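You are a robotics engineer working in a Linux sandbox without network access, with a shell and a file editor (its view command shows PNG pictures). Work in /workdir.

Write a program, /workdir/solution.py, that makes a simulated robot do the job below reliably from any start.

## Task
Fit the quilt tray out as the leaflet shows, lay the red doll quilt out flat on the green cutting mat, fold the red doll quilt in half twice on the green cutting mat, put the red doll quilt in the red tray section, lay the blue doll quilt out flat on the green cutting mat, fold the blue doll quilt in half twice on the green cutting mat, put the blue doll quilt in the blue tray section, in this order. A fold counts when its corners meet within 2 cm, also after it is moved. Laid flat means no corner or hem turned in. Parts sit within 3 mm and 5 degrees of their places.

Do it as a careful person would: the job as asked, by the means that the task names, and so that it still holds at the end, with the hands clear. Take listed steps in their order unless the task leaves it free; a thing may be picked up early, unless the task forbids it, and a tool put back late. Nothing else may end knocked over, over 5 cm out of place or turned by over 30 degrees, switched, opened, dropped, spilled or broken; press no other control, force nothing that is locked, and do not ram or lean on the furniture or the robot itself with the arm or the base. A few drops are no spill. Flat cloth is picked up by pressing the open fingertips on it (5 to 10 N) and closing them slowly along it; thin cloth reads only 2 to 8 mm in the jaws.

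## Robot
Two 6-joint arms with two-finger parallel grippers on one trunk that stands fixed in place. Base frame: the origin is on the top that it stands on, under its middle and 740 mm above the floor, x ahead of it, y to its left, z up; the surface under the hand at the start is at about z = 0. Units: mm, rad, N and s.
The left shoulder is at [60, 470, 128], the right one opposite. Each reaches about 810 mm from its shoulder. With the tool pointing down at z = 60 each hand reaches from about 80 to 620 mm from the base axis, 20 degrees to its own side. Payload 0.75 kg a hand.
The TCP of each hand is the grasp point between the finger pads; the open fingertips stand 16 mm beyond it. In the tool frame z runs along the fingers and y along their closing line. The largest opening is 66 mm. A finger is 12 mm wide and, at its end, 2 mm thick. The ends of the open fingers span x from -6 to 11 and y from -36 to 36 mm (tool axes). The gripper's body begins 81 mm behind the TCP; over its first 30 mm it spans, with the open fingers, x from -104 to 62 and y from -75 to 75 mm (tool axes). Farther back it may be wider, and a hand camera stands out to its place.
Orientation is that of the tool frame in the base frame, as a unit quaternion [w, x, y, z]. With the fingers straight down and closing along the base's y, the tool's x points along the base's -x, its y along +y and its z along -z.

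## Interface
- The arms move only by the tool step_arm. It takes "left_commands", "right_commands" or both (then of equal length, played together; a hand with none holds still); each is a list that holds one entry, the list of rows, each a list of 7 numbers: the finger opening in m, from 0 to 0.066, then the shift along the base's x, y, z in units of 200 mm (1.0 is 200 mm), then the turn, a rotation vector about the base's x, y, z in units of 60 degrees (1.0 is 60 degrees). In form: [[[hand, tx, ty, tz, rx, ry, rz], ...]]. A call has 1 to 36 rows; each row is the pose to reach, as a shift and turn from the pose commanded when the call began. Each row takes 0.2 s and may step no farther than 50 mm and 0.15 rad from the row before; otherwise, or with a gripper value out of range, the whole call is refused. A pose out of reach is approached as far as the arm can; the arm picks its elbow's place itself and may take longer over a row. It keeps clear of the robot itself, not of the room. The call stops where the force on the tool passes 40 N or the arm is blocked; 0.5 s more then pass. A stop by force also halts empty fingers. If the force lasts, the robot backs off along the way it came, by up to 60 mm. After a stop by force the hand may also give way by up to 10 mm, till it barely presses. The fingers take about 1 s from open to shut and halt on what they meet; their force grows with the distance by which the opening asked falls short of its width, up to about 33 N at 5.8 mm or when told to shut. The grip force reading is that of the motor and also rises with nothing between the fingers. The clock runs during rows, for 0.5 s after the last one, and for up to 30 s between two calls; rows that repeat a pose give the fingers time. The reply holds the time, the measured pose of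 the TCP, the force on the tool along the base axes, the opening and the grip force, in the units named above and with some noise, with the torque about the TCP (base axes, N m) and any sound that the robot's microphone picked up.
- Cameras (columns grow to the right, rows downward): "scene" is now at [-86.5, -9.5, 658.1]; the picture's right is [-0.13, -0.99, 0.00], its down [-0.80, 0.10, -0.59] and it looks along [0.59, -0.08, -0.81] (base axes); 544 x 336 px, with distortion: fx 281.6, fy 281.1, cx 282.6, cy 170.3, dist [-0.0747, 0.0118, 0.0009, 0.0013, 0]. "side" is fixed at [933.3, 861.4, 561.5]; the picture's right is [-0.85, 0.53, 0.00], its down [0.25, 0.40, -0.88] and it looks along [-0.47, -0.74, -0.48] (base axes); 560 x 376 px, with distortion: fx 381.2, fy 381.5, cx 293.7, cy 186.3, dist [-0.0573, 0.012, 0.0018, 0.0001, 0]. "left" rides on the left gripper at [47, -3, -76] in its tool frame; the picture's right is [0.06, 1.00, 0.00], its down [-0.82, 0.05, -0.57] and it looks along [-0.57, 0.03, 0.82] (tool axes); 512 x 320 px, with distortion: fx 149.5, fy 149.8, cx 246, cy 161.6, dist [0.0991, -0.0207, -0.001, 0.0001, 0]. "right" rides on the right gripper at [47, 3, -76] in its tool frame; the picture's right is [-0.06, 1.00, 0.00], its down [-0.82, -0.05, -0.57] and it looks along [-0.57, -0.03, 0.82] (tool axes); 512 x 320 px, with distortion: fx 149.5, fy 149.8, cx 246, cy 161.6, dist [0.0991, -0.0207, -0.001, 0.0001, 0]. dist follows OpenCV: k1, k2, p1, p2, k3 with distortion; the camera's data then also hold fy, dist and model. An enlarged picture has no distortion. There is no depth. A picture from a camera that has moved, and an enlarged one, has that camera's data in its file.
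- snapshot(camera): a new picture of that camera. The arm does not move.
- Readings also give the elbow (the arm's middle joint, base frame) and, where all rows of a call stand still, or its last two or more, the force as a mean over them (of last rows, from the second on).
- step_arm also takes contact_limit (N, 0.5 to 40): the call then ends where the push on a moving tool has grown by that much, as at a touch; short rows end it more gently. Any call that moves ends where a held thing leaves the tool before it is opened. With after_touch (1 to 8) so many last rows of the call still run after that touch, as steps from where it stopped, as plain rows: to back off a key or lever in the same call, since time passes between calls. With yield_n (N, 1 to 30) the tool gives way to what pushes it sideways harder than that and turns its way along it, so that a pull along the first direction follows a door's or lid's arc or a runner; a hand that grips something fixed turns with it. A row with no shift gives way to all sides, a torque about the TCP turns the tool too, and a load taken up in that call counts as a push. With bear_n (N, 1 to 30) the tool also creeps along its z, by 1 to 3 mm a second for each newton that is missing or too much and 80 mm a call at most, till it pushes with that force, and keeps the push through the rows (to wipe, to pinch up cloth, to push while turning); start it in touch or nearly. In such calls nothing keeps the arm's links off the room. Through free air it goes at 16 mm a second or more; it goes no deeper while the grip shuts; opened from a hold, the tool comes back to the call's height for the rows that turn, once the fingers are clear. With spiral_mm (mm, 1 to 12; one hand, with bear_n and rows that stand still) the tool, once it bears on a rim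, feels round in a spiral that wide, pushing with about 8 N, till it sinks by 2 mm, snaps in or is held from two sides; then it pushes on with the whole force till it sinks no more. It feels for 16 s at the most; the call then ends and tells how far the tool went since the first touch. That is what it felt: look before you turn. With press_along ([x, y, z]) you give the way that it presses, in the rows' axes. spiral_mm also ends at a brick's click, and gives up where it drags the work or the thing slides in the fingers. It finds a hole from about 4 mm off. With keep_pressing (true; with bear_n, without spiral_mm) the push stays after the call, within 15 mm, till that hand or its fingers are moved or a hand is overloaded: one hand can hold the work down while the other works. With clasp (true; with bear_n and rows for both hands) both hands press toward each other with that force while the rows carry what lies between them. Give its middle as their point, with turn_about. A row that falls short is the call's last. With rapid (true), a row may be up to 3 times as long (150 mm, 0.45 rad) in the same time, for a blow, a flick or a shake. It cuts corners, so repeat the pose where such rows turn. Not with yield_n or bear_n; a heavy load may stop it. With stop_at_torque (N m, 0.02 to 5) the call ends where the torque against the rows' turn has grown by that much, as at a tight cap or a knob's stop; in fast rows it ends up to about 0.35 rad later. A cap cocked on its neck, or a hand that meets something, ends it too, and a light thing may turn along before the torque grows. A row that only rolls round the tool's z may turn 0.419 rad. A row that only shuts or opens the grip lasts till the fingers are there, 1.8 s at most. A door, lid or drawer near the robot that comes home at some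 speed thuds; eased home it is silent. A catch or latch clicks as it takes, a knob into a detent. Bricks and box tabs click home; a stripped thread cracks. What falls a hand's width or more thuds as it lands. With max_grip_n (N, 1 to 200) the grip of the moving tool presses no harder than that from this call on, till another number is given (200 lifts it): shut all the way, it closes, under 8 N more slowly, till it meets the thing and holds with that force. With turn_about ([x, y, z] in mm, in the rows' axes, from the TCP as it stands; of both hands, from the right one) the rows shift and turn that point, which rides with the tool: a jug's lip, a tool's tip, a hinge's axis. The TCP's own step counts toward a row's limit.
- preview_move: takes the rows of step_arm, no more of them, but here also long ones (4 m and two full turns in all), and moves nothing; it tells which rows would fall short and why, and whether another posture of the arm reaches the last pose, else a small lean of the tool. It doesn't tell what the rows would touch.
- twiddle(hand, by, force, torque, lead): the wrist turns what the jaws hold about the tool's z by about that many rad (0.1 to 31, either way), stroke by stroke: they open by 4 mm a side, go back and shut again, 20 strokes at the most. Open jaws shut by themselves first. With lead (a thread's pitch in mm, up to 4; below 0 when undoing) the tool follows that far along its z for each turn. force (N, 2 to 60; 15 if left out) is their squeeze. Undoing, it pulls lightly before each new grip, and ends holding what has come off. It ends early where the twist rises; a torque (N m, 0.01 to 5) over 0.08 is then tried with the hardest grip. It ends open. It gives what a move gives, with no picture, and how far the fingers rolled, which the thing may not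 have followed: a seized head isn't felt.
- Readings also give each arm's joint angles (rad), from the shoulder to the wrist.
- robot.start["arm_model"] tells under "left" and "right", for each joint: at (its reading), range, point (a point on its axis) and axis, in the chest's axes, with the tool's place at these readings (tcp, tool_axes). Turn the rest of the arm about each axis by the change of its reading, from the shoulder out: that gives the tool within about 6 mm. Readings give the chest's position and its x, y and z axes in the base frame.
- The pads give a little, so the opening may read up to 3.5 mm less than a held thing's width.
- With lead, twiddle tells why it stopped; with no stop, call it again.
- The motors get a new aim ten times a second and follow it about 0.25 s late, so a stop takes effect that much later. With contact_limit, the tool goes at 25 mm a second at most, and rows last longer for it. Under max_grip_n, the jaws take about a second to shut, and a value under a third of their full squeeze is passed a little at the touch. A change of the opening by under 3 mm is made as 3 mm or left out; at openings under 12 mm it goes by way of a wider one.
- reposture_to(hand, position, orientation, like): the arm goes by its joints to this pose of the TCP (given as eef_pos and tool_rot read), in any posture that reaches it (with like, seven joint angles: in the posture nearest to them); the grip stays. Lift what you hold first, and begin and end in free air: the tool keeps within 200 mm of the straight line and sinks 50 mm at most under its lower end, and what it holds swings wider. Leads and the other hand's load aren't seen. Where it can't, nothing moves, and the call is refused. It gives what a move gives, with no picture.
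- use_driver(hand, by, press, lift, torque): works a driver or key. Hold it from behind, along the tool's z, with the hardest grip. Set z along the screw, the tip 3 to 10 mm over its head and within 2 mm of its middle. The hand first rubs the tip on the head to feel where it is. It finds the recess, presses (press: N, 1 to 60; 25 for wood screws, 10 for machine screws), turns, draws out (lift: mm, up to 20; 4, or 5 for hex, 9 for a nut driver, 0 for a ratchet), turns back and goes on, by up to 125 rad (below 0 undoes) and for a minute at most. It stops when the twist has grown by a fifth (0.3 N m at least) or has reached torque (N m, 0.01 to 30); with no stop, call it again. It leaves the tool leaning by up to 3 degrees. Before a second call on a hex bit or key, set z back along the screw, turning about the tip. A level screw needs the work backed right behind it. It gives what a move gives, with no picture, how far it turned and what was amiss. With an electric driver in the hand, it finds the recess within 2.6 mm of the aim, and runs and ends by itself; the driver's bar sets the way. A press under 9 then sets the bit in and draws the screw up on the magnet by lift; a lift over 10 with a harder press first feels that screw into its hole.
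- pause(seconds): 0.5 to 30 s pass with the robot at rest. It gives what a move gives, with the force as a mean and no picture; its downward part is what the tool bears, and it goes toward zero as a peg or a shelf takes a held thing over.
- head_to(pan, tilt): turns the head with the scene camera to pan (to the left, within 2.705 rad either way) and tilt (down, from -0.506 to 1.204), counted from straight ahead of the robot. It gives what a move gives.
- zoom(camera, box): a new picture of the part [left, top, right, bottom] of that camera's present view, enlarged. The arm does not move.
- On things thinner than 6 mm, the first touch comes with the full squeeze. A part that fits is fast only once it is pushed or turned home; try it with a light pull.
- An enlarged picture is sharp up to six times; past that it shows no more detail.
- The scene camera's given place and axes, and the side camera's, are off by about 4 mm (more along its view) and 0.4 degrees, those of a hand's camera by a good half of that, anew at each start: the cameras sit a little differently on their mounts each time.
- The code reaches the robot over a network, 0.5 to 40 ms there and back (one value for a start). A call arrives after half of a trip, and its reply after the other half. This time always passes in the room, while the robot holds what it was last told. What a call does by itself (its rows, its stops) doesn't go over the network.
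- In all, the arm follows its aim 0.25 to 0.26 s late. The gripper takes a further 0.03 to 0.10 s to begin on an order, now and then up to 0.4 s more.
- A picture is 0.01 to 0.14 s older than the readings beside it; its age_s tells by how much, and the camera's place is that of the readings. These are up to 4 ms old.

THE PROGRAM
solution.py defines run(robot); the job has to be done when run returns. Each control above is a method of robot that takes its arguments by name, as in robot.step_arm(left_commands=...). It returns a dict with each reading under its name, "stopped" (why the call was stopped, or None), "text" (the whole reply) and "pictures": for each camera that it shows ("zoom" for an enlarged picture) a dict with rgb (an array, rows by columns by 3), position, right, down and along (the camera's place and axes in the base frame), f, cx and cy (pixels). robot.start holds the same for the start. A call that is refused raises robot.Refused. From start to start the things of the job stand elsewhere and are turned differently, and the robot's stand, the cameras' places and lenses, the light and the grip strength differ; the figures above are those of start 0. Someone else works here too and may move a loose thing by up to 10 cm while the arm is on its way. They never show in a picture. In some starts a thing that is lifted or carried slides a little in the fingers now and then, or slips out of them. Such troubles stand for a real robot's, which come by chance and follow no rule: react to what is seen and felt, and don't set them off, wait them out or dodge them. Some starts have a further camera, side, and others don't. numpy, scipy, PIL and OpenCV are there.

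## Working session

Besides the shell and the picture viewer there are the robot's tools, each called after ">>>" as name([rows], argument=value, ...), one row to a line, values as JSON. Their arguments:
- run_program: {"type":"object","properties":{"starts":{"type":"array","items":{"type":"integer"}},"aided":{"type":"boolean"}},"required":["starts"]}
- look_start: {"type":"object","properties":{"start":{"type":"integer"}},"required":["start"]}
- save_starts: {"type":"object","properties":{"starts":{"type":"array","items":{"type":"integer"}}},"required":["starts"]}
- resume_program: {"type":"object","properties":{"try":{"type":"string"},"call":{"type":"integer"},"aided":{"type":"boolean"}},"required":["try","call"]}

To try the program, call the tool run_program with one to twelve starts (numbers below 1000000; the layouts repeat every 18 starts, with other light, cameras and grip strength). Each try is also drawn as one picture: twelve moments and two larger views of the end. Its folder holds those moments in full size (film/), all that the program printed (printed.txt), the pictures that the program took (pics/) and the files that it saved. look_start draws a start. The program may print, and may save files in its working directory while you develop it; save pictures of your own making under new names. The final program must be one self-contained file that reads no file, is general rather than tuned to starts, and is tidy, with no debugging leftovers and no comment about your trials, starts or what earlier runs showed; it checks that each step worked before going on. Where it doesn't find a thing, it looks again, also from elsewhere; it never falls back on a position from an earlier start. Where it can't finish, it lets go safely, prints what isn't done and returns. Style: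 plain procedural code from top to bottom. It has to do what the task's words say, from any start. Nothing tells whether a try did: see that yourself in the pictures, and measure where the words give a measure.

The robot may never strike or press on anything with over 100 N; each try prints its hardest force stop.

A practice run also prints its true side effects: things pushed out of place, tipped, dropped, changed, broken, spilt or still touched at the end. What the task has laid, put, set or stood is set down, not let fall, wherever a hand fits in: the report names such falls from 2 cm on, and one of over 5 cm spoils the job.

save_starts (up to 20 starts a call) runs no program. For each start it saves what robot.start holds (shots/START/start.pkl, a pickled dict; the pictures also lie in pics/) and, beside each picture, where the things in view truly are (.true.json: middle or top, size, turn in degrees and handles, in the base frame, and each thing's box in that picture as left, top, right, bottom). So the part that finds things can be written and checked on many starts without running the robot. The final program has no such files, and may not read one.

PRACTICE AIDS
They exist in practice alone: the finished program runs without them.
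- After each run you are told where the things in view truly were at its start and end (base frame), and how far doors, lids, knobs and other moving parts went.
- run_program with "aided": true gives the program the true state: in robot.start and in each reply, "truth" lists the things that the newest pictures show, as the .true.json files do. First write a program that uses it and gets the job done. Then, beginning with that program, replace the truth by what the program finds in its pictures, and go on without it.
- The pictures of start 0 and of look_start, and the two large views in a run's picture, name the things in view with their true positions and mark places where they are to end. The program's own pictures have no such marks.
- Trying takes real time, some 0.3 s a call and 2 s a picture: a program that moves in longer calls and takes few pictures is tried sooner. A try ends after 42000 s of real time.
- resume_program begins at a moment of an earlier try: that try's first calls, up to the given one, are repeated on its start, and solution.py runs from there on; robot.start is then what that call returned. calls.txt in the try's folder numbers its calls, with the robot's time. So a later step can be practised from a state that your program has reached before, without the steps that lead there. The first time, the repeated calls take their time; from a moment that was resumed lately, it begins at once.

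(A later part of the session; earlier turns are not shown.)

```bash
cd /workdir && cat src/20_camera.py src/30_shapes.py
```

```text
# ---------------------------------------------------------------- cameras

def project(camera, points):
    """The pixels at which points are seen."""
    offset = np.asarray(points, float) - camera["position"]
    depth = np.maximum(offset @ camera["along"], 1.0)
    x, y = offset @ camera["right"] / depth, offset @ camera["down"] / depth
    if "dist" in camera:
        k1, k2, p1, p2 = camera["dist"][:4]
        r = x * x + y * y
        scale = 1 + k1 * np.minimum(r, 3.5) + k2 * np.minimum(r, 3.5) ** 2
        x, y = (x * scale + 2 * p1 * x * y + p2 * (r + 2 * x * x),
                y * scale + 2 * p2 * x * y + p1 * (r + 2 * y * y))
    return np.stack([camera["f"] * x + camera["cx"], camera.get("fy", camera["f"]) * y + camera["cy"]], -1)


def rays(camera, pixels):
    lens = np.array([[camera["f"], 0, camera["cx"]], [0, camera.get("fy", camera["f"]), camera["cy"]], [0, 0, 1]])
    plain = cv2.undistortPointsIter(np.asarray(pixels, float).reshape(-1, 1, 2), lens,
                                    np.array(camera.get("dist", np.zeros(5))), None, None, (3, 30, 1e-6))[:, 0]
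    return plain[:, :1] * camera["right"] + plain[:, 1:] * camera["down"] + camera["along"]


def on_plane(origin, directions, z=0.0):
    """Where rays from a point meet a level plane."""
    return (origin + directions * (z - origin[2]) / np.minimum(directions[:, 2:], -1e-3))[:, :2]


def shifted(camera, twist, pivot):
    """A camera shifted and turned about a pivot."""
    rotation = spin(twist[3:])
    axes = {key: rotation @ camera[key] for key in ("right", "down", "along")}
    return {**camera, **axes, "position": pivot + twist[:3] + rotation @ (camera["position"] - pivot)}


def corrected(name, camera):
    """A camera's data with what is known of its error taken out."""
    camera = {**camera, "mat colour": state["mat colour"].get(name)}
    if name == "scene":
        return shifted(camera, state["scene error"], camera["position"])
    tip, axes = read_tool(name)
    return shifted(camera, pose_error(name, tip, axes), tip)


def present_view(name):
    """The corrected data of a camera as it stands now."""
    camera, tip, axes = state["mounts"][name]
    if name != "scene":
        tip_now, axes_now = read_tool(name)
        camera = shifted(camera, np.r_[tip_now - tip, spin_between(axes, axes_now)], tip)
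    return corrected(name, camera)


def snapshot(name):
    camera = call("snapshot", camera=name)["pictures"][name]
    state["mounts"][name] = (camera, *(read_tool(name) if name in HANDS else (None, None)))
    return corrected(name, camera)


def zoom(name, points):
    """An enlarged picture that takes in the points."""
    view = present_view(name)
    size = np.array(view["rgb"].shape[1::-1])
    pixels = project(view, points)
    low = np.clip(pixels.min(0), 0, size - 40)
    high = np.clip(pixels.max(0), low + 40, size)
    reply = call("zoom", camera=name, box=[int(value) for value in (*low, *high)])
    return corrected(name, reply["pictures"]["zoom"])


def from_above(camera, low, high, z=0.0, scale=1.0):
    """A level patch of the room as a map: rows run along x, columns along y."""
    grid = np.stack(np.meshgrid(np.arange(low[0], high[0], scale), np.arange(low[1], high[1], scale),
                                indexing="ij"), -1)
    pixels = project(camera, at_height(grid, z)).astype(np.float32)
    return cv2.remap(np.ascontiguousarray(camera["rgb"]), pixels[..., 0], pixels[..., 1], cv2.INTER_LINEAR)


def hue_mask(rgb, hues, least_saturation, least_value=50, blur=1.0):
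    """The pixels whose hue (in degrees) lies in a range."""
    hsv = cv2.cvtColor(cv2.GaussianBlur(np.ascontiguousarray(rgb), (0, 0), blur), cv2.COLOR_RGB2HSV_FULL)
    inside = (hsv[..., 0] * (360 / 256) - hues[0]) % 360 <= hues[1] - hues[0]
    return inside & (hsv[..., 1] >= least_saturation) & (hsv[..., 2] >= least_value)


def largest(mask):
    labels, count = ndimage.label(mask)
    if not count:
        return mask
    return labels == 1 + np.argmax(np.bincount(labels.ravel())[1:])


# ---------------------------------------------------------------- calibration on the mat's grid

def green(rgb):
    return hue_mask(rgb, (78, 182), 26, blur=1.5)


def tones(rgb):
    """How magenta, how warm and how bright pixels are, on a log scale."""
    return np.log(rgb + 10.0) @ np.array([[1, 1, 0], [-2, 0, 1], [1, -1, 0]])


def note_mat_colour(name, camera):
    state["mat colour"][name] = np.median(tones(camera["rgb"][largest(green(camera["rgb"]))]), 0)


def grid_marks(camera):
    """Pixels on the mat's bright lines, and the lines' normals there."""
    inside = ndimage.binary_erosion(largest(ndimage.binary_closing(green(camera["rgb"]), iterations=2)), iterations=4)
    light = np.log(camera["rgb"][..., :2].mean(2) + 10.0)
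    du, dv, duu, dvv, duv = (ndimage.gaussian_filter(light, 1.3, order=order)
                             for order in ((0, 1), (1, 0), (0, 2), (2, 0), (1, 1)))
    bend = (duu + dvv) / 2 - np.hypot((duu - dvv) / 2, duv)
    angle = 0.5 * np.arctan2(-2 * duv, dvv - duu)
    normal = np.stack([np.cos(angle), np.sin(angle)], -1)
    to_crest = -(du * normal[..., 0] + dv * normal[..., 1]) / np.minimum(bend, -1e-9)
    crest = inside & (abs(to_crest) < 0.55) & (bend < 0)
    if crest.sum() < 500:
        return np.zeros((0, 2)), np.zeros((0, 2))
    crest &= bend < np.percentile(bend[crest], 18)
    return np.argwhere(crest)[:, ::-1] + to_crest[crest, None] * normal[crest], normal[crest]


def on_mat(points):
    """Plane points in the mat's own axes."""
    return turned(points - state["mat"][:2], -state["mat"][2])


def fit_grid(camera, pivot):
    """The camera's error by the mat's grid, and its covariance; None where the grid doesn't fit."""
    pixels, normals = grid_marks(camera)
    if len(pixels) < 150:
        return None
    directions = rays(camera, pixels)

    def landing(directions, twist):
        origin = pivot + twist[:3] + spin(twist[3:]) @ (camera["position"] - pivot)
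        return on_mat(on_plane(origin, directions @ spin(twist[3:]).T))

    still, index = np.zeros(6), np.arange(len(pixels))
    spots = landing(directions, still)
    tangent = landing(rays(camera, pixels + normals[:, ::-1] * [-1, 1]), still) - spots
    axis = (abs(tangent[:, 0]) > abs(tangent[:, 1])).astype(int)
    per_pixel = abs(landing(rays(camera, pixels + normals), still) - spots)[index, axis].clip(0.3)
    prior = np.diag(np.array([8, 8, 8, 0.06, 0.06, 0.06]) ** -2.0)
    best = (0.25, None)
    for tilt in ((0, 0), (0.05, 0), (-0.05, 0), (0, 0.05), (0, -0.05)):
        twist = np.r_[0, 0, 0, tilt, 0]
        for width in (12, 8, 8, 5, 5, 3, 3, 2, 1, 1, 0.6, 0.6):
            across = landing(directions, twist)[index, axis]
            off = (across - np.clip(np.round(across / MAT_GRID), -3, 3) * MAT_GRID) / per_pixel
            slope = np.stack([(landing(directions, twist + nudge)[index, axis] - across) / per_pixel / 1e-4
                              for nudge in np.eye(6) * 1e-4], 1)
            weight = 0.1 / (width * (1 + (off / width) ** 2)) ** 2
            covariance = np.linalg.inv(slope.T @ (slope * weight[:, None]) + prior)
            twist = twist - covariance @ (slope.T @ (weight * off) + prior @ twist)
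            twist[:2] = turned(wrap(turned(twist[:2], -state["mat"][2]), MAT_GRID), state["mat"][2])
        share = np.mean(abs(off) < 0.8) - 5 * np.mean(abs(landing(directions, twist)).max(1) > MAT_HALF + 5)
        if share > best[0] + 0.02:
            best = (share, (twist, covariance))
    return best[1]


def square_around(middle, half, z=0.0):
    return at_height(middle[:2] + half * np.array([[-1, -1], [-1, 1], [1, 1], [1, -1]]), z)


def find_mat():
    """Finds the mat with the scene camera and corrects that camera by the grid."""
    state["scene error"] = np.zeros(6)
    camera = snapshot("scene")
    seen = largest(ndimage.binary_opening(green(camera["rgb"]), iterations=2))
    if seen.sum() < 2000:
        return False
    points = on_plane(camera["position"], rays(camera, np.argwhere(seen)[:, ::-1]))
    middle, size, angle = cv2.minAreaRect(points.astype(np.float32))
    if not 1.5 * MAT_HALF < min(size) <= max(size) < 2.3 * MAT_HALF:
        return False
    state["mat"] = np.r_[middle, wrap(np.radians(angle), np.pi / 2)]
    camera = zoom("scene", square_around(state["mat"], MAT_HALF + 20))
    pixels, _ = grid_marks(camera)
    if len(pixels) < 150:
        return False
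    marks = on_plane(camera["position"], rays(camera, pixels)) - middle
    yaws = state["mat"][2] + np.linspace(-0.08, 0.08, 41)
    phases = np.array([np.exp(2j * np.pi * turned(marks, -yaw) / MAT_GRID).mean(0) for yaw in yaws])
    best = np.argmax(abs(phases).sum(1))
    state["mat"] = np.r_[middle + turned(np.angle(phases[best]) * MAT_GRID / (2 * np.pi), yaws[best]), yaws[best]]
    fit = fit_grid(camera, camera["position"])
    if fit:
        state["scene error"] = fit[0]
        note_mat_colour("scene", camera)
    return fit is not None


def learn_offsets(hand):
    """Improves the hand's error model by one picture of the grid; tells whether that worked."""
    tip, axes = read_tool(hand)
    camera = snapshot(hand)
    fit = fit_grid(camera, true_tool(hand)[0])
    if fit is None:
        return False
    terms, doubt = error_terms(hand, tip, axes), state["doubt"][hand]
    spread = terms @ doubt @ terms.T + fit[1] + np.diag(np.array([0.4] * 3 + [0.002] * 3) ** 2)
    if fit[0] @ np.linalg.solve(spread, fit[0]) > 80:
        return False
    gain = doubt @ terms.T @ np.linalg.inv(spread)
    state["offsets"][hand] = state["offsets"][hand] + gain @ fit[0]
    state["doubt"][hand] = doubt - gain @ terms @ doubt
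    note_mat_colour(hand, camera)
    return True


def calibrate():
    """Ties the scene camera and both hands to the mat."""
    park()
    pan, tilt = state["readings"]["head pan, tilt"]
    for turn in ((0, 0), (0.3, 0), (-0.3, 0), (0, -0.2), (0, 0.2)):
        if any(turn):
            call("head_to", pan=pan + turn[0], tilt=min(tilt + turn[1], 1.2))
        if find_mat():
            break
    else:
        raise Unfinished("the cutting mat was not found")
    stations = ((-60, 120, 150, -0.5, 0), (-150, 130, 120, 0.4, 0), (-120, 40, 110, -0.3, 0.35),
                (20, 110, 110, -1.5, 0), (40, 90, 120, -0.8, 0.3), (-130, 100, 150, -1.3, 0))
    for hand in HANDS:
        good = 0
        for x, y, z, yaw, lean in stations:
            point = at_height(state["mat"][:2] + [x, y * SIDE[hand]], z)
            move({hand: reaching(hand, point, yaw * SIDE[hand], lean)}, rest=1)
            good += learn_offsets(hand)
        park([hand])
        if good < 2:
            raise Unfinished(f"the {hand} hand's camera could not see the mat's grid")


def begin(robot):
    start = robot.start
    state.clear()
    state.update(robot=robot, readings=dict(start),
                 opening={hand: WIDE_OPEN for hand in HANDS}, slack={hand: np.zeros(6) for hand in HANDS},
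                 offsets={hand: np.zeros(18) for hand in HANDS}, doubt={hand: np.eye(18) for hand in HANDS})
    state["mat colour"] = {}
    state["mounts"] = {hand: (start["pictures"][hand], *read_tool(hand)) for hand in HANDS}


# ---------------------------------------------------------------- finding the rigid things
# A thing's frame is a 4 x 4 matrix with its origin under its middle and its first axis along it.

def frame_of(place, axes):
    frame = np.eye(4)
    frame[:3, :3], frame[:3, 3] = axes, place
    return frame


def upright(place, yaw):
    return frame_of(place, spin(yaw * UP))


def placed(frame, points):
    return np.asarray(points, float) @ frame[:3, :3].T + frame[:3, 3]


def twisted(frame, twist):
    """A frame shifted and turned in its own axes."""
    return frame @ frame_of(twist[:3], spin(twist[3:]))


def twist_between(before, after):
    step = np.linalg.inv(before) @ after
    return np.r_[step[:3, 3], spin_between(np.eye(3), step[:3, :3])]


def loop(points):
    return list(zip(points, points[1:] + points[:1]))


def rim(u, v, z):
    return loop([(-u, -v, z), (u, -v, z), (u, v, z), (-u, v, z)])


def prism(profile, depth):
    """The edges of a profile drawn out to both sides by a vector."""
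    back, front = ([np.add(point, np.multiply(depth, side)) for point in profile] for side in (-1, 1))
    return loop(back) + loop(front) + list(zip(back, front))


def shape_of(edges, boxes, tops, spacing):
    """A thing's points along its edges, its solid boxes and its level faces (z, box, colour, outlined)."""
    points, directions = [], []
    for start, end in np.array(edges, float):
        count = max(2, int(np.linalg.norm(end - start) / spacing))
        points += [start + (end - start) * (index + 1) / (count + 1) for index in range(count)]
        directions += [unit(end - start)] * count
    boxes = np.array(boxes, float).reshape(-1, 3, 2)
    return {"points": np.array(points), "directions": np.array(directions), "boxes": boxes, "tops": tops,
            "radius": float(np.hypot(*abs(boxes[:, :2]).max((0, 2))))}


def tray_shape():
    edges = rim(203, 106, 50) + rim(195, 98, 50) + rim(195, 98, FLOOR) + [((0, -92, FLOOR), (0, 92, FLOOR))] * 2
    walls = [(-203, 203, 98, 106, 0, 50), (-203, 203, -106, -98, 0, 50), (195, 203, -106, 106, 0, 50),
             (-203, -195, -106, 106, 0, 50), (-203, 203, -106, 106, 0, FLOOR)]
    tops = [(50, (-203, 203, -106, 106), None, True), (50, (-195, 195, -98, 98), None, True),
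            (FLOOR, (-150, 0, -65, 65), "red", False), (FLOOR, (0, 150, -65, 65), "blue", False)]
    return shape_of(edges, walls, tops, 5.0)


def divider_shape():
    teeth = [(-97, -81), (-39, -21), (21, 39), (81, 97)]
    crest = [point for low, high in teeth
             for point in ((low, 0, NOTCH), (low, 0, 56), (high, 0, 56), (high, 0, NOTCH))]
    boxes = [(-97, 97, -6, 6, 0, NOTCH)] + [(low, high, -6, 6, 0, 56) for low, high in teeth]
    tops = [(56, (low, high, -6, 6), "pale", True) for low, high in teeth]
    tops += [(NOTCH, (middle - 14, middle + 14, -6, 6), "pale", False) for middle in (-60, 0, 60)]
    return shape_of(prism([(-97, 0, 0), *crest[1:-1], (97, 0, 0)], (0, 6, 0)), boxes, tops, 2.5)


def block_shape(colour):
    profile = [(0, v, z) for v, z in ((-16, 0), (-7, 0), (-7, GROOVE), (7, GROOVE), (7, 0),
                                      (16, 0), (16, 32), (-16, 32))]
    boxes = [(-20, 20, -16, 16, GROOVE, 32), (-20, 20, 7, 16, 0, 32), (-20, 20, -16, -7, 0, 32)]
    return shape_of(prism(profile, (20, 0, 0)), boxes, [(32, (-20, 20, -16, 16), colour, True)], 1.5)


def likeness(camera, rgb, colour):
    """How well pixels match a colour, from 0 to 1; the mat serves as the white balance."""
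    middle, spread = COLOURS[colour]
    return np.exp(-0.5 * (((tones(rgb) - camera["mat colour"] - middle) / spread) ** 2).sum(-1))


def box_means(image, box, half, reach):
    """An image's mean over a box (in cells from its middle), for all shifts up to a reach."""
    sums, size = cv2.integral(image.astype(np.float32)), 2 * reach + 1
    top, bottom, left, right = np.round(box).astype(int) + half - reach + [0, 1, 0, 1]
    total = sum(sign * sums[row:row + size, column:column + size]
                for sign, row, column in ((1, bottom, right), (-1, top, right), (-1, bottom, left), (1, top, left)))
    return total / ((bottom - top) * (right - left))


def search(camera, shape, middle, reach, yaws, cell=1.5, allowed=None):
    """The score and frame of the best upright match of a thing's level faces round a place."""
    reach = int(reach / cell)
    half = reach + int(shape["radius"] / cell) + 3
    cells = np.stack(np.mgrid[-half:half + 1, -half:half + 1], -1) * cell
    shifts = cells[half - reach:half + reach + 1, half - reach:half + reach + 1]
    smooth = cv2.GaussianBlur(np.ascontiguousarray(camera["rgb"]), (0, 0), 0.8)
    best = (0.0, None)
    for yaw in yaws:
        frame, patches, outline, colour = upright(middle, yaw), {}, [], []
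        for z, box, name, outlined in shape["tops"]:
            if z not in patches:
                pixels = project(camera, placed(frame, at_height(cells, z))).astype(np.float32)
                patch = cv2.remap(smooth, pixels[..., 0], pixels[..., 1], cv2.INTER_LINEAR).astype(np.float32)
                slopes = [np.tanh(np.linalg.norm(slope, axis=-1) / 30) for slope in np.gradient(patch, axis=(0, 1))]
                patches[z] = {None: patch, "slopes": slopes}
            layers = patches[z]
            u0, u1, v0, v1 = np.array(box) / cell
            if outlined:
                outline += [box_means(layers["slopes"][0], (u, u, v0, v1), half, reach) for u in (u0, u1)]
                outline += [box_means(layers["slopes"][1], (u0, u1, v, v), half, reach) for v in (v0, v1)]
            if name:
                if name not in layers:
                    layers[name] = likeness(camera, layers[None], name)
                colour.append(box_means(layers[name], (u0 + 1, u1 - 1, v0 + 1, v1 - 1), half, reach))
        score = np.sqrt(np.clip(outline, 0, 1)).mean(0) ** 2 * np.mean(colour, 0)
        places = placed(frame, at_height(shifts, 0.0))
        if allowed:
            score = score * allowed(places)
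        index = np.unravel_index(np.argmax(score), score.shape)
        if score[index] > best[0]:
            best = (float(score[index]), upright(places[index], yaw))
    return best


def hidden(eye, points, shape, frame):
    """Which points a thing hides from an eye."""
    inverse = np.linalg.inv(frame)
    start = placed(inverse, points)
    way = placed(inverse, eye) - start
    limits = (shape["boxes"] + [0.3, -0.3] - start[:, None, :, None]) / (way[:, None, :, None] + 1e-9)
    enter, leave = limits.min(3).max(2), limits.max(3).min(2)
    return ((enter < leave) & (leave > 0) & (enter < 1)).any(1)


def edge_images(camera):
    """A picture's colour slopes, and where it doesn't show the dark robot."""
    if "slopes" not in camera:
        smooth = cv2.GaussianBlur(camera["rgb"].astype(np.float32), (0, 0), 1.0)
        camera["slopes"] = np.gradient(smooth, axis=(0, 1))[::-1]
        bright, chroma = smooth.max(2), np.ptp(smooth, axis=2)
        robot = ndimage.binary_opening((bright < 100) & (chroma < 28), iterations=2)
        camera["clear"] = ndimage.binary_erosion(~robot, iterations=5).astype(np.float32)
    return camera["slopes"], camera["clear"]


def sample(image, pixels):
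    pixels = pixels.astype(np.float32)
    return cv2.remap(image, pixels[..., 0], pixels[..., 1], cv2.INTER_LINEAR)


def edge_offsets(camera, shape, frame, others, reach):
    """For a thing's visible edge points: the distance to the edge in the picture, its
    strength, how that distance changes with the frame, and the size of a pixel there."""
    (slope_u, slope_v), clear = edge_images(camera)
    points = placed(frame, shape["points"])
    pixels = project(camera, points)
    depth = (points - camera["position"]) @ camera["along"]
    seen = (depth > 20) & (sample(clear, pixels[None])[0] > 0.9)
    for thing in ((shape, frame), *others):
        seen &= ~hidden(camera["position"], points, *thing)
    if seen.sum() < 5:
        return np.zeros(0), np.zeros(0), np.zeros((0, 6)), np.zeros(0)
    own, pixels, size = shape["points"][seen], pixels[seen], depth[seen] / camera["f"]
    tangent = project(camera, placed(frame, own + shape["directions"][seen])) - pixels
    normal = tangent[:, ::-1] * [-1, 1] / np.linalg.norm(tangent, axis=1, keepdims=True).clip(1e-6)
    steps = np.linspace(-1, 1, 31) * np.clip(reach / size, 2.5, 30)[:, None]
    probes = pixels[:, None] + steps[..., None] * normal[:, None]
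    across = sample(slope_u, probes) * normal[:, None, :1] + sample(slope_v, probes) * normal[:, None, 1:]
    strength = np.linalg.norm(across, axis=2) * (sample(clear, probes) > 0.9)
    peak = (strength[:, 1:-1] >= strength[:, :-2]) & (strength[:, 1:-1] >= strength[:, 2:])
    choice = np.argmax(peak * np.sqrt(strength[:, 1:-1]) * np.exp(-np.linspace(-1, 1, 29) ** 2), 1)
    index = np.arange(len(own))
    change = np.stack([((project(camera, placed(twisted(frame, nudge), own)) - pixels) * normal).sum(1) / 1e-4
                       for nudge in np.eye(6) * 1e-4], 1)
    return steps[index, choice + 1], strength[index, choice + 1] * peak[index, choice], change, size


def fit_edges(cameras, shape, frame, doubt, others=(), reach=4.0):
    """Refines a thing's frame by its edges; also gives the share of them that were found.

    doubt tells how far the frame may be off along and about its own axes.
    """
    first, prior = frame, np.diag(np.asarray(doubt, float) ** -2)
    for part in (1, 1, 0.7, 0.5, 0.35, 0.25, 0.25):
        found = [edge_offsets(camera, shape, frame, others, reach * part) for camera in cameras]
        off, strength, change, size = (np.concatenate(column) for column in zip(*found))
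        if len(off) < 15:
            return first, 0.0
        width = np.maximum(0.4 * reach * part / size, 0.8)
        trust = strength ** 2 / (strength ** 2 + 10.0 ** 2)
        weight = 0.3 * trust / (width ** 2 + off ** 2) / (1 + (off / width) ** 2)
        normal_matrix = change.T @ (change * weight[:, None]) + prior
        frame = twisted(frame, np.linalg.solve(
            normal_matrix, change.T @ (weight * off) - prior @ twist_between(first, frame)))
    return frame, float(np.mean(trust * (abs(off) < np.maximum(1.2, 0.4 / size))))


def extent(shape, frame, margin=0.0):
    """The corners of a box round a thing."""
    low, high = shape["boxes"][:, :, 0].min(0) - margin, shape["boxes"][:, :, 1].max(0) + margin
    return placed(frame, [(u, v, z) for u in (low[0], high[0]) for v in (low[1], high[1])
                          for z in (low[2] + margin, high[2])])
```

```bash
cd /workdir && cat src/40_fit.py exp/dev.py exp/e6.py build.sh
```

```text
# ---------------------------------------------------------------- fitting out the tray

TRAY = tray_shape()
# width: between the fingers; tips: the fingertips' height on the part; entry: the way down into its seat.
DIVIDER = {"name": "divider", "shape": divider_shape(), "width": 12, "tips": 20, "entry": 52, "yaw step": 0.04}
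CEDAR = {"name": "cedar block", "shape": block_shape("cedar"), "width": 32, "tips": 9, "entry": 28, "yaw step": 0.13}
LAVENDER = {**CEDAR, "name": "lavender block", "shape": block_shape("lavender")}
FITTER = "right"
CARRY_HEIGHT = 84.0
GOOD_FIT = 0.5


def yaw_of(frame):
    return bearing(frame[:, 0])


def tool_frame(hand):
    return frame_of(*true_tool(hand))


def facing_out(frame):
    """Of a part's two like ways round, the one that suits the wrist."""
    ahead = heading(outward(FITTER, frame[:3, 3]) + 0.3) @ frame[:2, 0] > 0
    return frame if ahead else twisted(frame, np.r_[0, 0, 0, np.pi * UP])


def seat_of(notch):
    """Where the divider (notch None) or the block on a notch (its offset along the divider) belongs."""
    if notch is None:
        return twisted(state["tray"], np.r_[FLOOR * UP, np.pi / 2 * UP])
    return twisted(state["divider"], np.r_[notch, 0, NOTCH - GROOVE, 0, 0, 0])


def fixed_things():
    return [(shape, state[name]) for name, shape in (("tray", TRAY), ("divider", DIVIDER["shape"])) if name in state]


def note_tray(frame):
    """Records where the tray is; a divider that is in it goes along."""
    if "divider" in state:
        state["divider"] = frame @ np.linalg.inv(state["tray"]) @ state["divider"]
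    state["tray"] = frame


def tray_in_scene(near, reach):
    """A scene picture of the tray and the tray's frame in it, or None."""
    camera = zoom("scene", extent(TRAY, near, 25))
    frame, share = fit_edges([camera], TRAY, near, [5, 5, 1, 0.003, 0.003, 0.03])
    if share < 0.65:
        wide = snapshot("scene")
        _, frame = search(wide, TRAY, near[:3, 3], reach, yaw_of(near) + np.linspace(-0.6, 0.6, 25), cell=5)
        camera = zoom("scene", extent(TRAY, frame, 25))
        _, frame = search(camera, TRAY, frame[:3, 3], 24, yaw_of(frame) + np.linspace(-0.06, 0.06, 7), cell=2)
        frame, share = fit_edges([camera], TRAY, frame, [5, 5, 1, 0.003, 0.003, 0.03])
    return (camera, frame) if share > GOOD_FIT else None


def find_tray():
    near = state.get("tray", upright(at_height(state["mat"], 0), 0))
    for reach in (150 if "tray" in state else 480, 600):
        found = tray_in_scene(near, reach)
        if found:
            note_tray(found[1])
            return
        park()
    raise Unfinished("the tray was not found")


def best_part(camera, part, middle, reach, yaws):
    """The nearest sound match of a part that isn't fitted yet, or None."""
    taken, matches = list(state["fitted"]), []

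    def allowed(places):
        free = np.ones(places.shape[:2], bool)
        for place in taken:
            free &= np.linalg.norm(places[..., :2] - place[:2], axis=-1) > 25
        return free

    for _ in range(2):
        score, frame = search(camera, part["shape"], middle, reach, yaws, allowed=allowed)
        if score < 0.1:
            break
        frame, share = fit_edges([camera], part["shape"], frame, [3, 3, 4, 0.01, 0.01, 0.08], fixed_things(), 3.0)
        if share > GOOD_FIT:
            return facing_out(frame)
        taken.append(frame[:3, 3])
    return None


def find_part(part):
    """Looks for a part between the mat and the tray, then all over, then with the hand's camera."""
    between = at_height((state["mat"][:2] + state["tray"][:2, 3]) / 2, HOLDER_TOP)
    yaws = np.arange(0, np.pi, part["yaw step"])
    for reach in (200, 330):
        frame = best_part(zoom("scene", square_around(between, reach)), part, between, reach, yaws)
        if frame is not None:
            return frame
        park()
    for shift in ((-110, 0, 0), (90, 0, 0), (-110, -170, 0), (90, -170, 0)):
        spot = between + shift
        move({FITTER: reaching(FITTER, spot + (-40, 0, 150), 0.0)}, rest=1)
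        frame = best_part(snapshot(FITTER), part, spot, 140, yaws)
        if frame is not None:
            return frame
    raise Unfinished(f"the {part['name']} was not found")


def grasp_pose(part, frame):
    tip = frame[:3, 3] + part["tips"] * UP
    yaw = outward(FITTER, tip) + wrap(yaw_of(frame) - outward(FITTER, tip))
    return reaching(FITTER, tip, yaw, level=True, reach=585)


def holds(part):
    return part["width"] - 4.5 < gap(FITTER) < part["width"] + 2.5


def travel(goal, height):
    """Takes the fitting hand to a pose by way of a safe height."""
    now = where(FITTER)
    return move({FITTER: [raised(now, max(height - now[2], 0)), raised(goal, max(height - goal[2], 0)), goal]}, rest=1)


def take(part, frame):
    """Picks a part up; gives its frame in the tool's, or None where that failed."""
    shape, state["opening"][FITTER] = part["shape"], part["width"] + 18
    over = shape["boxes"][:, 2].max() - part["tips"] + 14
    for _ in range(3):
        travel(raised(grasp_pose(part, frame), over), CARRY_HEIGHT + 15)
        camera = zoom(FITTER, extent(shape, frame, 25))
        seen = best_part(camera, part, frame[:3, 3], 24, yaw_of(frame) + np.arange(-3, 4) * part["yaw step"] / 2)
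        if seen is None:
            return None
        shift, frame = np.linalg.norm(seen[:3, 3] - frame[:3, 3]), seen
        if shift < 10:
            break
    goal = grasp_pose(part, frame)
    settle({FITTER: raised(goal, over - 6)}, within=1.2, tries=2)
    if move({FITTER: goal}, step=6, rest=1):
        return None
    grip([FITTER], 0.0, rows=2)
    if not holds(part):
        grip([FITTER], part["width"] + 18)
        return None
    held = np.linalg.inv(tool_frame(FITTER)) @ frame
    pitch = np.arctan2(held[2, 0], -held[0, 0])
    return frame_of(held[:3, 3] * [1, 0, 1], spin([0, pitch, 0]) @ FINGERS_DOWN)


def carrying(held, frame):
    """The hand's pose that puts the held part at a frame."""
    tool = frame @ np.linalg.inv(held)
    return pose_of(FITTER, tool[:3, 3], tool[:3, :3])


def watch_tray(others):
    """Pictures of the tray by the hand's camera and the scene camera, brought to agree on it; or None."""
    found = tray_in_scene(state["tray"], 150)
    if found is None:
        return None
    scene, in_scene = found
    if np.linalg.norm(in_scene[:3, 3] - state["tray"][:3, 3]) > 4:
        note_tray(in_scene)
    close = snapshot(FITTER)
    frame, share = fit_edges([close], TRAY, state["tray"], [2, 2, 1.5, 0.004, 0.004, 0.006], others, 3.0)
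    if share > GOOD_FIT:
        note_tray(frame)
    scene = zoom("scene", extent(DIVIDER["shape"], seat_of(None), 30) + [[0, 0, 0], [0, 0, 40]] * 4)
    step = state["tray"] @ np.linalg.inv(in_scene)
    return [close, shifted(scene, twist_between(np.eye(4), step), np.zeros(3))]


def refit_divider(cameras, others):
    frame, share = fit_edges(cameras, DIVIDER["shape"], state["divider"], [1.5, 1.5, 1, 0.02, 0.005, 0.01],
                             [(TRAY, state["tray"]), *others], 2.5)
    if share > 0.35:
        state["divider"] = frame


def part_in_hand(part, held, cameras):
    """Measures how a part sits in the fingers; None where it isn't seen there."""
    tool, best = tool_frame(FITTER), (0.35, None)
    guesses = [np.zeros(6)] + [np.r_[u, 0, z, 0, pitch, 0] for pitch in (0, -0.1, 0.1, -0.22, 0.22)
                               for z in (0, -5, -10) for u in (0, -6, 6)][1:]
    for guess in guesses:
        frame, share = fit_edges(cameras, part["shape"], twisted(tool @ held, guess),
                                 [4, 2.5, 4, 0.01, 0.08, 0.01], fixed_things())
        if share > best[0]:
            best = (share, np.linalg.inv(tool) @ frame)
        if share > 0.68:
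            break
    return best[1]


def line_up(part, notch, held):
    """Brings the held part exactly over its seat; gives its frame in the tool's, or None if it is lost."""
    for round_number in range(5):
        goal = raised(carrying(held, seat_of(notch)), part["entry"])
        if round_number == 0 or miss(FITTER, goal) > 15:
            aside = np.r_[-40 * state["tray"][:3, 0] * (notch is None), 0, 0, 0]
            travel(raised(goal + aside, 6), CARRY_HEIGHT + part["tips"])
        if not holds(part):
            return None
        in_hand = [(part["shape"], tool_frame(FITTER) @ held)]
        cameras = watch_tray(in_hand + fixed_things()[1:])
        if cameras is None:
            continue
        cameras[0] = zoom(FITTER, square_around(where(FITTER), 45, where(FITTER)[2]))
        measured = part_in_hand(part, held, cameras)
        held = held if measured is None else measured
        if notch is not None:
            refit_divider(cameras, [(part["shape"], tool_frame(FITTER) @ held)])
        goal = raised(carrying(held, seat_of(notch)), part["entry"])
        if round_number and miss(FITTER, goal) < 0.8:
            break
        if miss(FITTER, goal) < 50:
            settle({FITTER: goal}, within=0.5)
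    return held if holds(part) else None


def push_home(part, notch, held):
    """Lowers the held part into its seat; tells whether it got there."""
    goal = carrying(held, seat_of(notch))
    move({FITTER: raised(goal, -2)}, step=2.5, contact_limit=6)
    if where(FITTER)[2] > goal[2] + 3 and holds(part):
        hold_still([FITTER], rows=3, bear_n=10, spiral_mm=3)
    if where(FITTER)[2] > goal[2] + 3 and holds(part):
        move({FITTER: raised(goal, -2)}, step=2.5, contact_limit=10)
    if where(FITTER)[2] > goal[2] + 3 or not holds(part):
        return False
    hold_still([FITTER], rows=3, bear_n=12)
    return True


def let_go_of(part):
    grip([FITTER], part["width"] + 16)
    now = where(FITTER)
    move({FITTER: raised(now, max(CARRY_HEIGHT + 20 - now[2], 0))}, step=15, rest=1)


def part_at_seat(part, notch):
    """The frame of a part that is at or near its seat, or None; and whether it sits right."""
    cameras = watch_tray(fixed_things()[1:])
    if cameras is None:
        return None, False
    cameras[0] = zoom(FITTER, extent(part["shape"], seat_of(notch), 25))
    if notch is not None:
        refit_divider(cameras, [(part["shape"], seat_of(notch))])
    seat = seat_of(notch)
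    fits = [fit_edges(cameras, part["shape"], twisted(seat, np.r_[lift * UP, 0, 0, 0]),
                      [3, 3, 3, 0.05, 0.05, 0.05], fixed_things(), 3.0) for lift in (0, 5, 10)]
    frame, share = max(fits, key=lambda fit: fit[1])
    if share < 0.4:
        return None, False
    off = twist_between(seat, frame)
    return frame, np.linalg.norm(off[:3]) < 2.7 and np.linalg.norm(off[3:]) < 0.075


def fit_part(part, notch):
    frame = None
    for _ in range(6):
        held = take(part, find_part(part) if frame is None else frame)
        frame, home = None, False
        for _ in range(4):
            held = None if held is None else line_up(part, notch, held)
            home = held is not None and push_home(part, notch, held)
            if home or held is None:
                break
        if held is not None and not home and holds(part):
            move({FITTER: carrying(held, seat_of(notch))}, step=4, contact_limit=5)
        let_go_of(part)
        frame, sits = part_at_seat(part, notch)
        if sits:
            state.setdefault("divider", frame)
            state["fitted"].append(frame[:3, 3])
            return
    raise Unfinished(f"the {part['name']} could not be fitted")


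def fit_out_tray():
    state["fitted"] = []
    find_tray()
    for part, notch in ((DIVIDER, None), (CEDAR, 60.0), (CEDAR, -60.0), (LAVENDER, 0.0)):
        fit_part(part, notch)
    park()


# ---- dev hooks
import time, pickle
np.set_printoptions(precision=1,suppress=True,linewidth=200)
LOG=[]; CAMS=[]
def log(*a):
    with open('log.txt','a') as f: print('[%d %.0fs]'%(len(LOG),state['readings']['t']),*a,file=f)
def fmt(p): return '(%.1f %.1f %.1f | %.1f %.1f %.1f)'%(*p[:3],*np.degrees(p[3:]))
_call=call
def call(name,**kw):
    t=time.time(); r=_call(name,**kw)
    LOG.append(dict(name=name,kw=kw,wall=time.time()-t,r={k:v for k,v in r.items() if k!='pictures'}))
    return r
_move=move
def move(ways,**kw):
    r=_move(ways,**kw)
    for h,w in ways.items():
        g=np.atleast_2d(w)[-1]; log('  move',h,fmt(g),'err',fmt(where(h)-g),'F',state['readings'][h+'_wrist_force'],'gap',gap(h),(r or '')[:90])
    return r
_hold=hold_still
def hold_still(hands,rows=1,**kw):
    r=_hold(hands,rows,**kw)
    for h in hands: log('  hold',h,kw,fmt(where(h)),'F',state['readings'][h+'_wrist_force'],'gap',gap(h),state['readings'][h+'_gripper_force'],(r or '')[:90])
    return r
def _keep(name,c):
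    CAMS.append(dict(n=len(LOG),name=name,cam={k:v for k,v in c.items() if k!='rgb'},tools={h:true_tool(h) for h in HANDS},gap={h:gap(h) for h in HANDS},mat=state.get('mat'),truth=state['readings'].get('truth'),tag=state.get('tag')))
    log('  pic',len(CAMS)-1,name)
    return c
_snap,_zoom=snapshot,zoom
def snapshot(name): return _keep(name,_snap(name))
def zoom(name,points): return _keep(name,_zoom(name,points))
_corr=corrected
def corrected(name,camera): return camera if name=='side' else _corr(name,camera)
def side(points):
    if 'side' in state['robot'].start['pictures']:
        state['mounts']['side']=(state['robot'].start['pictures']['side'],None,None)
        v=state['mounts']['side'][0]; px=project(v,points); lo=np.clip(px.min(0),0,[500,330]); hi=np.clip(px.max(0),lo+40,[560,376])
        return _keep('side',call('zoom',camera='side',box=[int(x) for x in (*lo,*hi)])['pictures']['zoom'])
def truth(name): return [t for t in state['readings'].get('truth',[]) if t['name']==name]
def dump():
    pickle.dump(dict(log=LOG,cams=CAMS,state={k:v for k,v in state.items() if k not in('robot','readings','mounts')}),open('log.pkl','wb'))
def variant(n): return int(round(state['robot'].start['pictures']['scene']['f']*10))%n
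def guarded(fn):
    def run(robot):
        import traceback
        w=time.time(); begin(robot)
        try: fn()
        except Exception: log(traceback.format_exc()); print(traceback.format_exc()[-300:])
        dump(); print('wall %.0f sim %.0f'%(time.time()-w,state['readings']['t']))
    return run
def ffmt(f): return 'None' if f is None else '[%.1f %.1f %.1f | yaw %.1f tilt %.1f %.1f]'%(*f[:3,3],np.degrees(yaw_of(f)),*np.degrees(f[2,:2]))
_settle=settle
def settle(goals,**kw):
    n=len(LOG); _settle(goals,**kw)
    for h,g in goals.items(): log('  settle',h,len(LOG)-n,'calls',fmt(g),'err',fmt(where(h)-g))
_fit=fit_edges
def fit_edges(cams,shape,frame,*a,**kw):
    f,q=_fit(cams,shape,frame,*a,**kw); log('    fit r%.0f'%shape['radius'],len(cams),'q %.2f'%q,ffmt(f),'moved',fmt(twist_between(frame,f))); return f,q
def traced(name):
    fn=globals()[name]
    def g(*a,**kw):
        log(name,'...',*[x['name'] if isinstance(x,dict) and 'name' in x else x for x in a if isinstance(x,(str,float,int)) or (isinstance(x,dict) and 'name' in x)])
        r=fn(*a,**kw)
        log(name,'->',*[(ffmt(x) if getattr(x,'shape',0)==(4,4) else str(x)[:200] if not isinstance(x,(dict,list)) else type(x).__name__) for x in (r if isinstance(r,tuple) else (r,))]); return r
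    globals()[name]=g
for _n in ('find_part','take','line_up','push_home','part_at_seat','fit_part'): traced(_n)
def main():
    calibrate()
    log('mat',state['mat'])
    fit_out_tray()
    zoom('scene',extent(DIVIDER['shape'],seat_of(None),30))
    zoom('scene',square_around(state['mat'],260))
run=guarded(main)
#!/bin/bash
# build.sh expN  -> dev build ; build.sh -> final build
cd /workdir
if [ -z "$1" ]; then cat src/*.py > solution.py; else cat src/*.py exp/dev.py exp/$1.py > solution.py; fi
python3 -c "import ast;ast.parse(open('solution.py').read())" && wc -l solution.py
```

```bash
cd /workdir && sed -n '/fit_part ... cedar/,$p' runs/009_start4/log.txt | grep -v ' pic ' | cut -c1-190 | awk '!/fit r26 2/ || (++c%12==0)' | head -90
```

```text
[66 90s] fit_part ... cedar block 60.0
[66 90s] find_part ... cedar block
[67 90s]     fit r26 1 q 0.81 [436.3 -245.6 6.8 | yaw 89.7 tilt -0.0 0.0] moved (0.1 0.0 -1.2 | 0.0 0.0 0.3)
[67 90s] find_part -> [436.3 -245.6 6.8 | yaw 89.7 tilt -0.0 0.0]
[67 90s] take ... cedar block
[68 93s]   move right (436.3 -245.6 52.8 | 89.7 0.0 0.0) err (-1.2 -0.8 -2.6 | -0.4 -0.2 -0.4) F [0.8, 0.4, 3.3] gap 49.9 
[69 93s]     fit r26 1 q 0.68 [434.9 -244.9 7.2 | yaw 90.6 tilt 0.0 -0.2] moved (-0.8 -0.1 0.4 | -0.2 -0.1 0.9)
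[71 98s]   settle right 2 calls (434.9 -244.9 47.2 | 90.6 0.0 0.0) err (0.2 -0.4 -1.9 | -0.1 -0.3 0.0)
[72 100s]   move right (434.9 -244.9 16.2 | 90.6 -0.0 0.0) err (0.4 1.7 2.9 | 0.0 0.1 0.0) F [1.1, 0.2, 4.2] gap 49.9 
[73 101s]   hold right {} (435.7 -242.9 18.7 | 90.6 0.3 0.2) F [3.3, 1.9, 6.6] gap 30.8 33.3 
[73 101s] take -> [2.0 0.0 11.5 | yaw 180.0 tilt 0.1 0.0]
[73 101s] line_up ... cedar block 60.0
[74 104s]   move right (380.0 -357.8 84.9 | 90.1 -0.0 -0.1) err (0.2 -2.1 2.0 | -0.0 -0.1 0.3) F [7.3, 2.7, 0.1] gap 30.8 
[75 104s]     fit r229 1 q 0.72 [379.4 -418.0 0.4 | yaw 0.2 tilt -0.0 -0.1] moved (-0.5 1.0 -0.6 | 0.1 -0.0 0.1)
[76 104s]     fit r229 1 q 0.62 [380.0 -419.4 1.0 | yaw 0.2 tilt -0.0 -0.2] moved (0.2 -0.4 0.1 | -0.1 -0.0 -0.0)
[78 104s]     fit r26 2 q 0.12 [380.2 -357.2 74.3 | yaw 90.0 tilt 5.5 0.1] moved (-1.5 -0.0 -1.0 | -0.0 0.3 -0.0)
[78 104s]     fit r26 2 q 0.11 [381.3 -355.0 71.3 | yaw 90.0 tilt -5.3 0.1] moved (0.8 -1.1 0.9 | -0.0 -0.3 -0.0)
[78 104s]     fit r26 2 q 0.10 [380.4 -355.1 63.6 | yaw 90.1 tilt 15.2 0.1] moved (0.3 -0.3 -2.0 | -0.0 -2.7 0.1)
[78 104s]     fit r97 2 q 0.69 [379.9 -419.9 6.7 | yaw 90.1 tilt -0.2 -0.2] moved (0.5 0.3 1.0 | -0.2 -0.0 0.1)
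[81 113s]   settle right 3 calls (381.9 -356.2 78.8 | 90.1 0.2 0.5) err (-0.1 -0.1 0.4 | 0.2 0.1 -0.0)
[82 113s]     fit r229 1 q 0.72 [379.4 -418.1 0.3 | yaw 0.2 tilt -0.0 -0.1] moved (-0.6 1.3 -0.8 | 0.1 -0.0 0.1)
[83 113s]     fit r229 1 q 0.60 [380.0 -419.4 1.2 | yaw 0.2 tilt -0.1 -0.3] moved (-0.0 -0.0 0.2 | -0.0 0.0 0.0)
[85 113s]     fit r26 2 q 0.20 [379.5 -354.2 68.9 | yaw 90.2 tilt -0.2 -0.3] moved (-0.3 0.1 0.0 | -0.0 -0.0 -0.1)
[85 113s]     fit r26 2 q 0.23 [379.9 -355.4 65.7 | yaw 90.4 tilt 4.7 -0.2] moved (-1.3 -0.3 2.0 | 0.1 0.8 0.0)
[85 113s]     fit r26 2 q 0.15 [381.0 -353.9 61.4 | yaw 90.2 tilt -7.0 -0.2] moved (-0.2 -1.5 2.6 | 0.0 1.0 -0.1)
[85 113s]     fit r26 2 q 0.12 [379.4 -353.4 69.0 | yaw 90.3 tilt -12.2 -0.2] moved (0.4 0.1 0.3 | 0.0 -0.6 -0.1)
[85 113s]     fit r97 2 q 0.68 [379.9 -419.8 6.9 | yaw 90.1 tilt -0.2 -0.2] moved (0.1 -0.0 0.0 | -0.0 -0.0 -0.0)
[86 118s]   settle right 1 calls (382.1 -356.2 78.9 | 90.3 0.1 1.5) err (-0.3 0.3 -0.3 | -0.2 -0.2 0.1)
[87 118s]     fit r229 1 q 0.72 [379.3 -418.1 0.3 | yaw 0.2 tilt -0.1 -0.1] moved (-0.6 1.3 -0.9 | 0.1 -0.0 0.0)
[88 118s]     fit r229 1 q 0.63 [380.1 -419.2 1.0 | yaw 0.2 tilt -0.1 -0.3] moved (0.1 0.2 -0.2 | -0.1 0.0 0.0)
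[90 118s]     fit r26 2 q 0.22 [380.6 -354.8 62.9 | yaw 89.8 tilt -3.0 0.1] moved (-1.4 -1.2 -0.5 | -0.0 2.8 -0.1)
[90 118s]     fit r26 2 q 0.19 [381.1 -354.9 58.9 | yaw 89.9 tilt 2.1 0.3] moved (-1.4 -1.7 0.7 | 0.3 3.5 -0.0)
[90 118s]     fit r26 2 q 0.39 [379.3 -356.1 66.9 | yaw 89.9 tilt 7.5 0.1] moved (-2.9 0.1 -0.8 | 0.1 4.9 -0.0)
[90 118s]     fit r26 2 q 0.15 [379.7 -352.5 64.4 | yaw 89.8 tilt -10.9 0.1] moved (0.6 -0.3 1.2 | 0.1 -1.8 -0.1)
[90 118s]     fit r97 2 q 0.64 [380.2 -419.6 6.8 | yaw 90.1 tilt -0.3 -0.4] moved (0.1 -0.3 0.1 | -0.3 -0.0 0.0)
[91 122s]   settle right 1 calls (382.3 -356.2 79.0 | 90.4 0.3 -0.4) err (-0.1 0.2 0.7 | -0.1 0.2 -0.2)
[92 122s]     fit r229 1 q 0.73 [379.3 -418.3 0.0 | yaw 0.2 tilt -0.1 -0.2] moved (-0.7 0.9 -1.0 | 0.1 -0.0 -0.0)
[93 122s]     fit r229 1 q 0.61 [380.1 -419.2 1.3 | yaw 0.2 tilt -0.1 -0.3] moved (0.0 0.0 0.3 | -0.0 0.0 0.1)
[95 122s]     fit r26 2 q 0.15 [382.1 -354.3 60.1 | yaw 90.1 tilt -1.2 -0.8] moved (-1.0 -2.2 0.9 | -0.1 0.7 0.1)
[95 122s]     fit r26 2 q 0.14 [379.7 -353.6 70.3 | yaw 89.9 tilt -6.4 -0.7] moved (-0.5 0.0 1.2 | -0.0 0.3 -0.1)
[95 122s]     fit r26 2 q 0.23 [380.0 -355.1 67.2 | yaw 90.1 tilt 8.2 -0.6] moved (-1.1 -0.2 3.3 | -0.0 4.0 -0.0)
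[95 122s]     fit r26 2 q 0.13 [380.9 -353.6 61.3 | yaw 90.0 tilt -13.9 -0.5] moved (-0.8 -1.0 2.1 | 0.1 0.9 0.1)
[95 122s]     fit r97 2 q 0.64 [380.2 -419.3 7.4 | yaw 90.2 tilt -0.3 -0.5] moved (0.2 0.1 0.4 | -0.1 -0.1 0.1)
[95 122s] line_up -> [3.0 2.2 10.2 | yaw -179.8 tilt 0.1 0.3]
[95 122s] push_home ... cedar block 60.0
[96 127s]   move right (381.8 -356.1 49.4 | 90.5 0.2 -0.2) err (-0.4 -1.3 0.2 | 0.2 0.0 0.0) F [0.8, 0.8, 3.8] gap 30.8 
[97 128s]   hold right {'bear_n': 12} (383.0 -357.1 49.2 | 91.0 0.5 0.0) F [-3.5, -0.7, 20.2] gap 30.8 33.2 
[97 128s] push_home -> True
[98 129s]   hold right {} (381.7 -357.5 44.2 | 90.6 0.2 -0.0) F [-0.3, -0.3, 4.3] gap 47.8 0.1 
[99 131s]   move right (381.7 -357.5 104.0 | 90.6 0.2 -0.0) err (2.4 1.4 -0.0 | 0.2 -0.1 0.2) F [1.9, 1.3, -4.5] gap 47.8 
[99 131s] part_at_seat ... cedar block 60.0
[100 131s]     fit r229 1 q 0.74 [379.3 -418.1 0.2 | yaw 0.2 tilt -0.1 -0.2] moved (-0.8 1.1 -1.0 | 0.2 -0.0 -0.1)
[101 131s]     fit r229 1 q 0.69 [380.2 -419.1 1.0 | yaw 0.2 tilt -0.1 -0.4] moved (0.1 0.1 -0.3 | -0.1 0.0 -0.0)
[103 131s]     fit r97 2 q 0.68 [380.4 -419.3 7.2 | yaw 90.2 tilt -0.3 -0.4] moved (-0.0 -0.1 0.1 | 0.0 -0.0 -0.0)
[103 131s] part_at_seat -> [379.7 -359.8 39.1 | yaw 90.6 tilt -0.6 0.0] True
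[103 131s] fit_part -> None
[103 131s] fit_part ... cedar block -60.0
[103 131s] find_part ... cedar block
[104 131s]     fit r26 1 q 0.23 [211.5 -277.6 8.1 | yaw -0.0 tilt 0.0 -0.0] moved (-0.0 0.6 0.1 | -0.0 -0.0 -0.0)
[104 131s]     fit r26 1 q 0.25 [255.1 -277.6 8.1 | yaw 0.6 tilt 0.0 -0.2] moved (0.1 0.6 0.1 | -0.2 -0.0 0.6)
[105 136s]   move right (250.0 -490.0 200.0 | 0.0 0.0 0.0) err (-0.9 0.5 3.3 | -0.1 -0.2 -1.2) F [4.9, 0.8, 2.2] gap 47.8 
[106 136s]     fit r26 1 q 0.93 [403.9 -375.4 8.5 | yaw 88.6 tilt -0.0 -0.0] moved (0.5 -0.3 0.5 | -0.0 0.0 -0.8)
[106 136s] find_part -> [403.9 -375.4 8.5 | yaw 88.6 tilt -0.0 -0.0]
[106 136s] take ... cedar block
[107 141s]   move right (403.9 -375.4 54.5 | 88.6 0.0 0.0) err (3.5 -0.8 14.5 | 0.4 0.2 0.9) F [-2.2, -0.9, 7.4] gap 51.3 stopped in row 17 (right hand): the force on the tool passed its lim
[108 141s] take -> None
[109 142s]   hold right {} (405.9 -375.9 69.2 | 89.2 -0.2 1.0) F [-4.2, -1.4, 4.3] gap 48.8 1.2 
[110 144s]   move right (405.9 -375.9 104.0 | 89.2 -0.2 1.0) err (5.3 -0.9 1.5 | -0.4 0.7 -0.4) F [1.8, 0.7, -4.0] gap 48.3 
[110 144s] part_at_seat ... cedar block -60.0
[111 144s]     fit r229 1 q 0.72 [379.6 -418.1 0.4 | yaw 0.2 tilt 0.0 -0.2] moved (-0.6 1.1 -0.6 | 0.2 -0.2 0.0)
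[112 144s]     fit r229 1 q 0.66 [379.7 -418.6 1.0 | yaw 0.1 tilt -0.1 -0.4] moved (-0.5 0.5 0.1 | 0.1 -0.0 -0.1)
[114 144s]     fit r97 2 q 0.45 [380.1 -419.0 6.7 | yaw 90.1 tilt -0.2 -0.4] moved (-0.3 -0.1 -0.6 | 0.1 -0.0 0.0)
[114 144s] part_at_seat -> None False
[114 144s] find_part ... cedar block
[115 144s]     fit r26 1 q 0.27 [255.0 -278.3 8.6 | yaw 178.6 tilt -0.0 0.1] moved (0.4 0.1 0.6 | 0.1 0.0 -0.1)
[115 144s]     fit r26 1 q 0.26 [211.8 -277.8 8.0 | yaw 179.0 tilt -0.0 0.1] moved (0.1 -1.0 -0.0 | 0.1 0.0 0.2)
[116 148s]   move right (250.0 -490.0 200.0 | 0.0 0.0 0.0) err (-1.1 -1.4 4.0 | -0.1 -0.3 -0.9) F [4.8, 0.3, 2.3] gap 48.3 
[117 148s]     fit r26 1 q 0.92 [403.7 -375.1 8.5 | yaw 90.3 tilt -0.1 -0.0] moved (0.6 -0.4 0.5 | -0.0 0.1 0.9)
[117 148s] find_part -> [403.7 -375.1 8.5 | yaw 90.3 tilt -0.1 -0.0]
[117 148s] take ... cedar block
[118 153s]   move right (403.7 -375.1 54.5 | 90.3 0.0 0.0) err (3.3 1.1 14.0 | 0.3 0.8 1.0) F [-5.0, -3.3, 38.6] gap 49.9 
[119 153s] take -> None
[120 154s]   hold right {} (407.1 -373.7 68.5 | 90.6 0.9 1.1) F [-5.1, -3.5, 38.2] gap 49.7 4.2 
[121 156s]   move right (407.1 -373.7 104.0 | 90.6 0.9 1.1) err (-5.5 -1.6 -16.2 | -0.5 -1.9 -0.7) F [0.2, 0.1, -4.6] gap 48.3 
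[121 156s] part_at_seat ... cedar block -60.0
[122 156s]     fit r229 1 q 0.72 [379.4 -418.1 0.3 | yaw 0.2 tilt -0.0 -0.2] moved (-0.3 0.5 -0.8 | 0.2 -0.1 0.0)
[123 156s]     fit r229 1 q 0.64 [380.1 -419.2 1.2 | yaw 0.2 tilt -0.1 -0.4] moved (0.4 -0.6 0.1 | -0.0 -0.1 0.1)
[125 156s]     fit r97 2 q 0.45 [380.4 -419.5 6.8 | yaw 90.3 tilt -0.3 -0.4] moved (0.2 0.0 0.0 | 0.1 0.0 0.0)
[125 156s] part_at_seat -> None False
[125 156s] find_part ... cedar block
```

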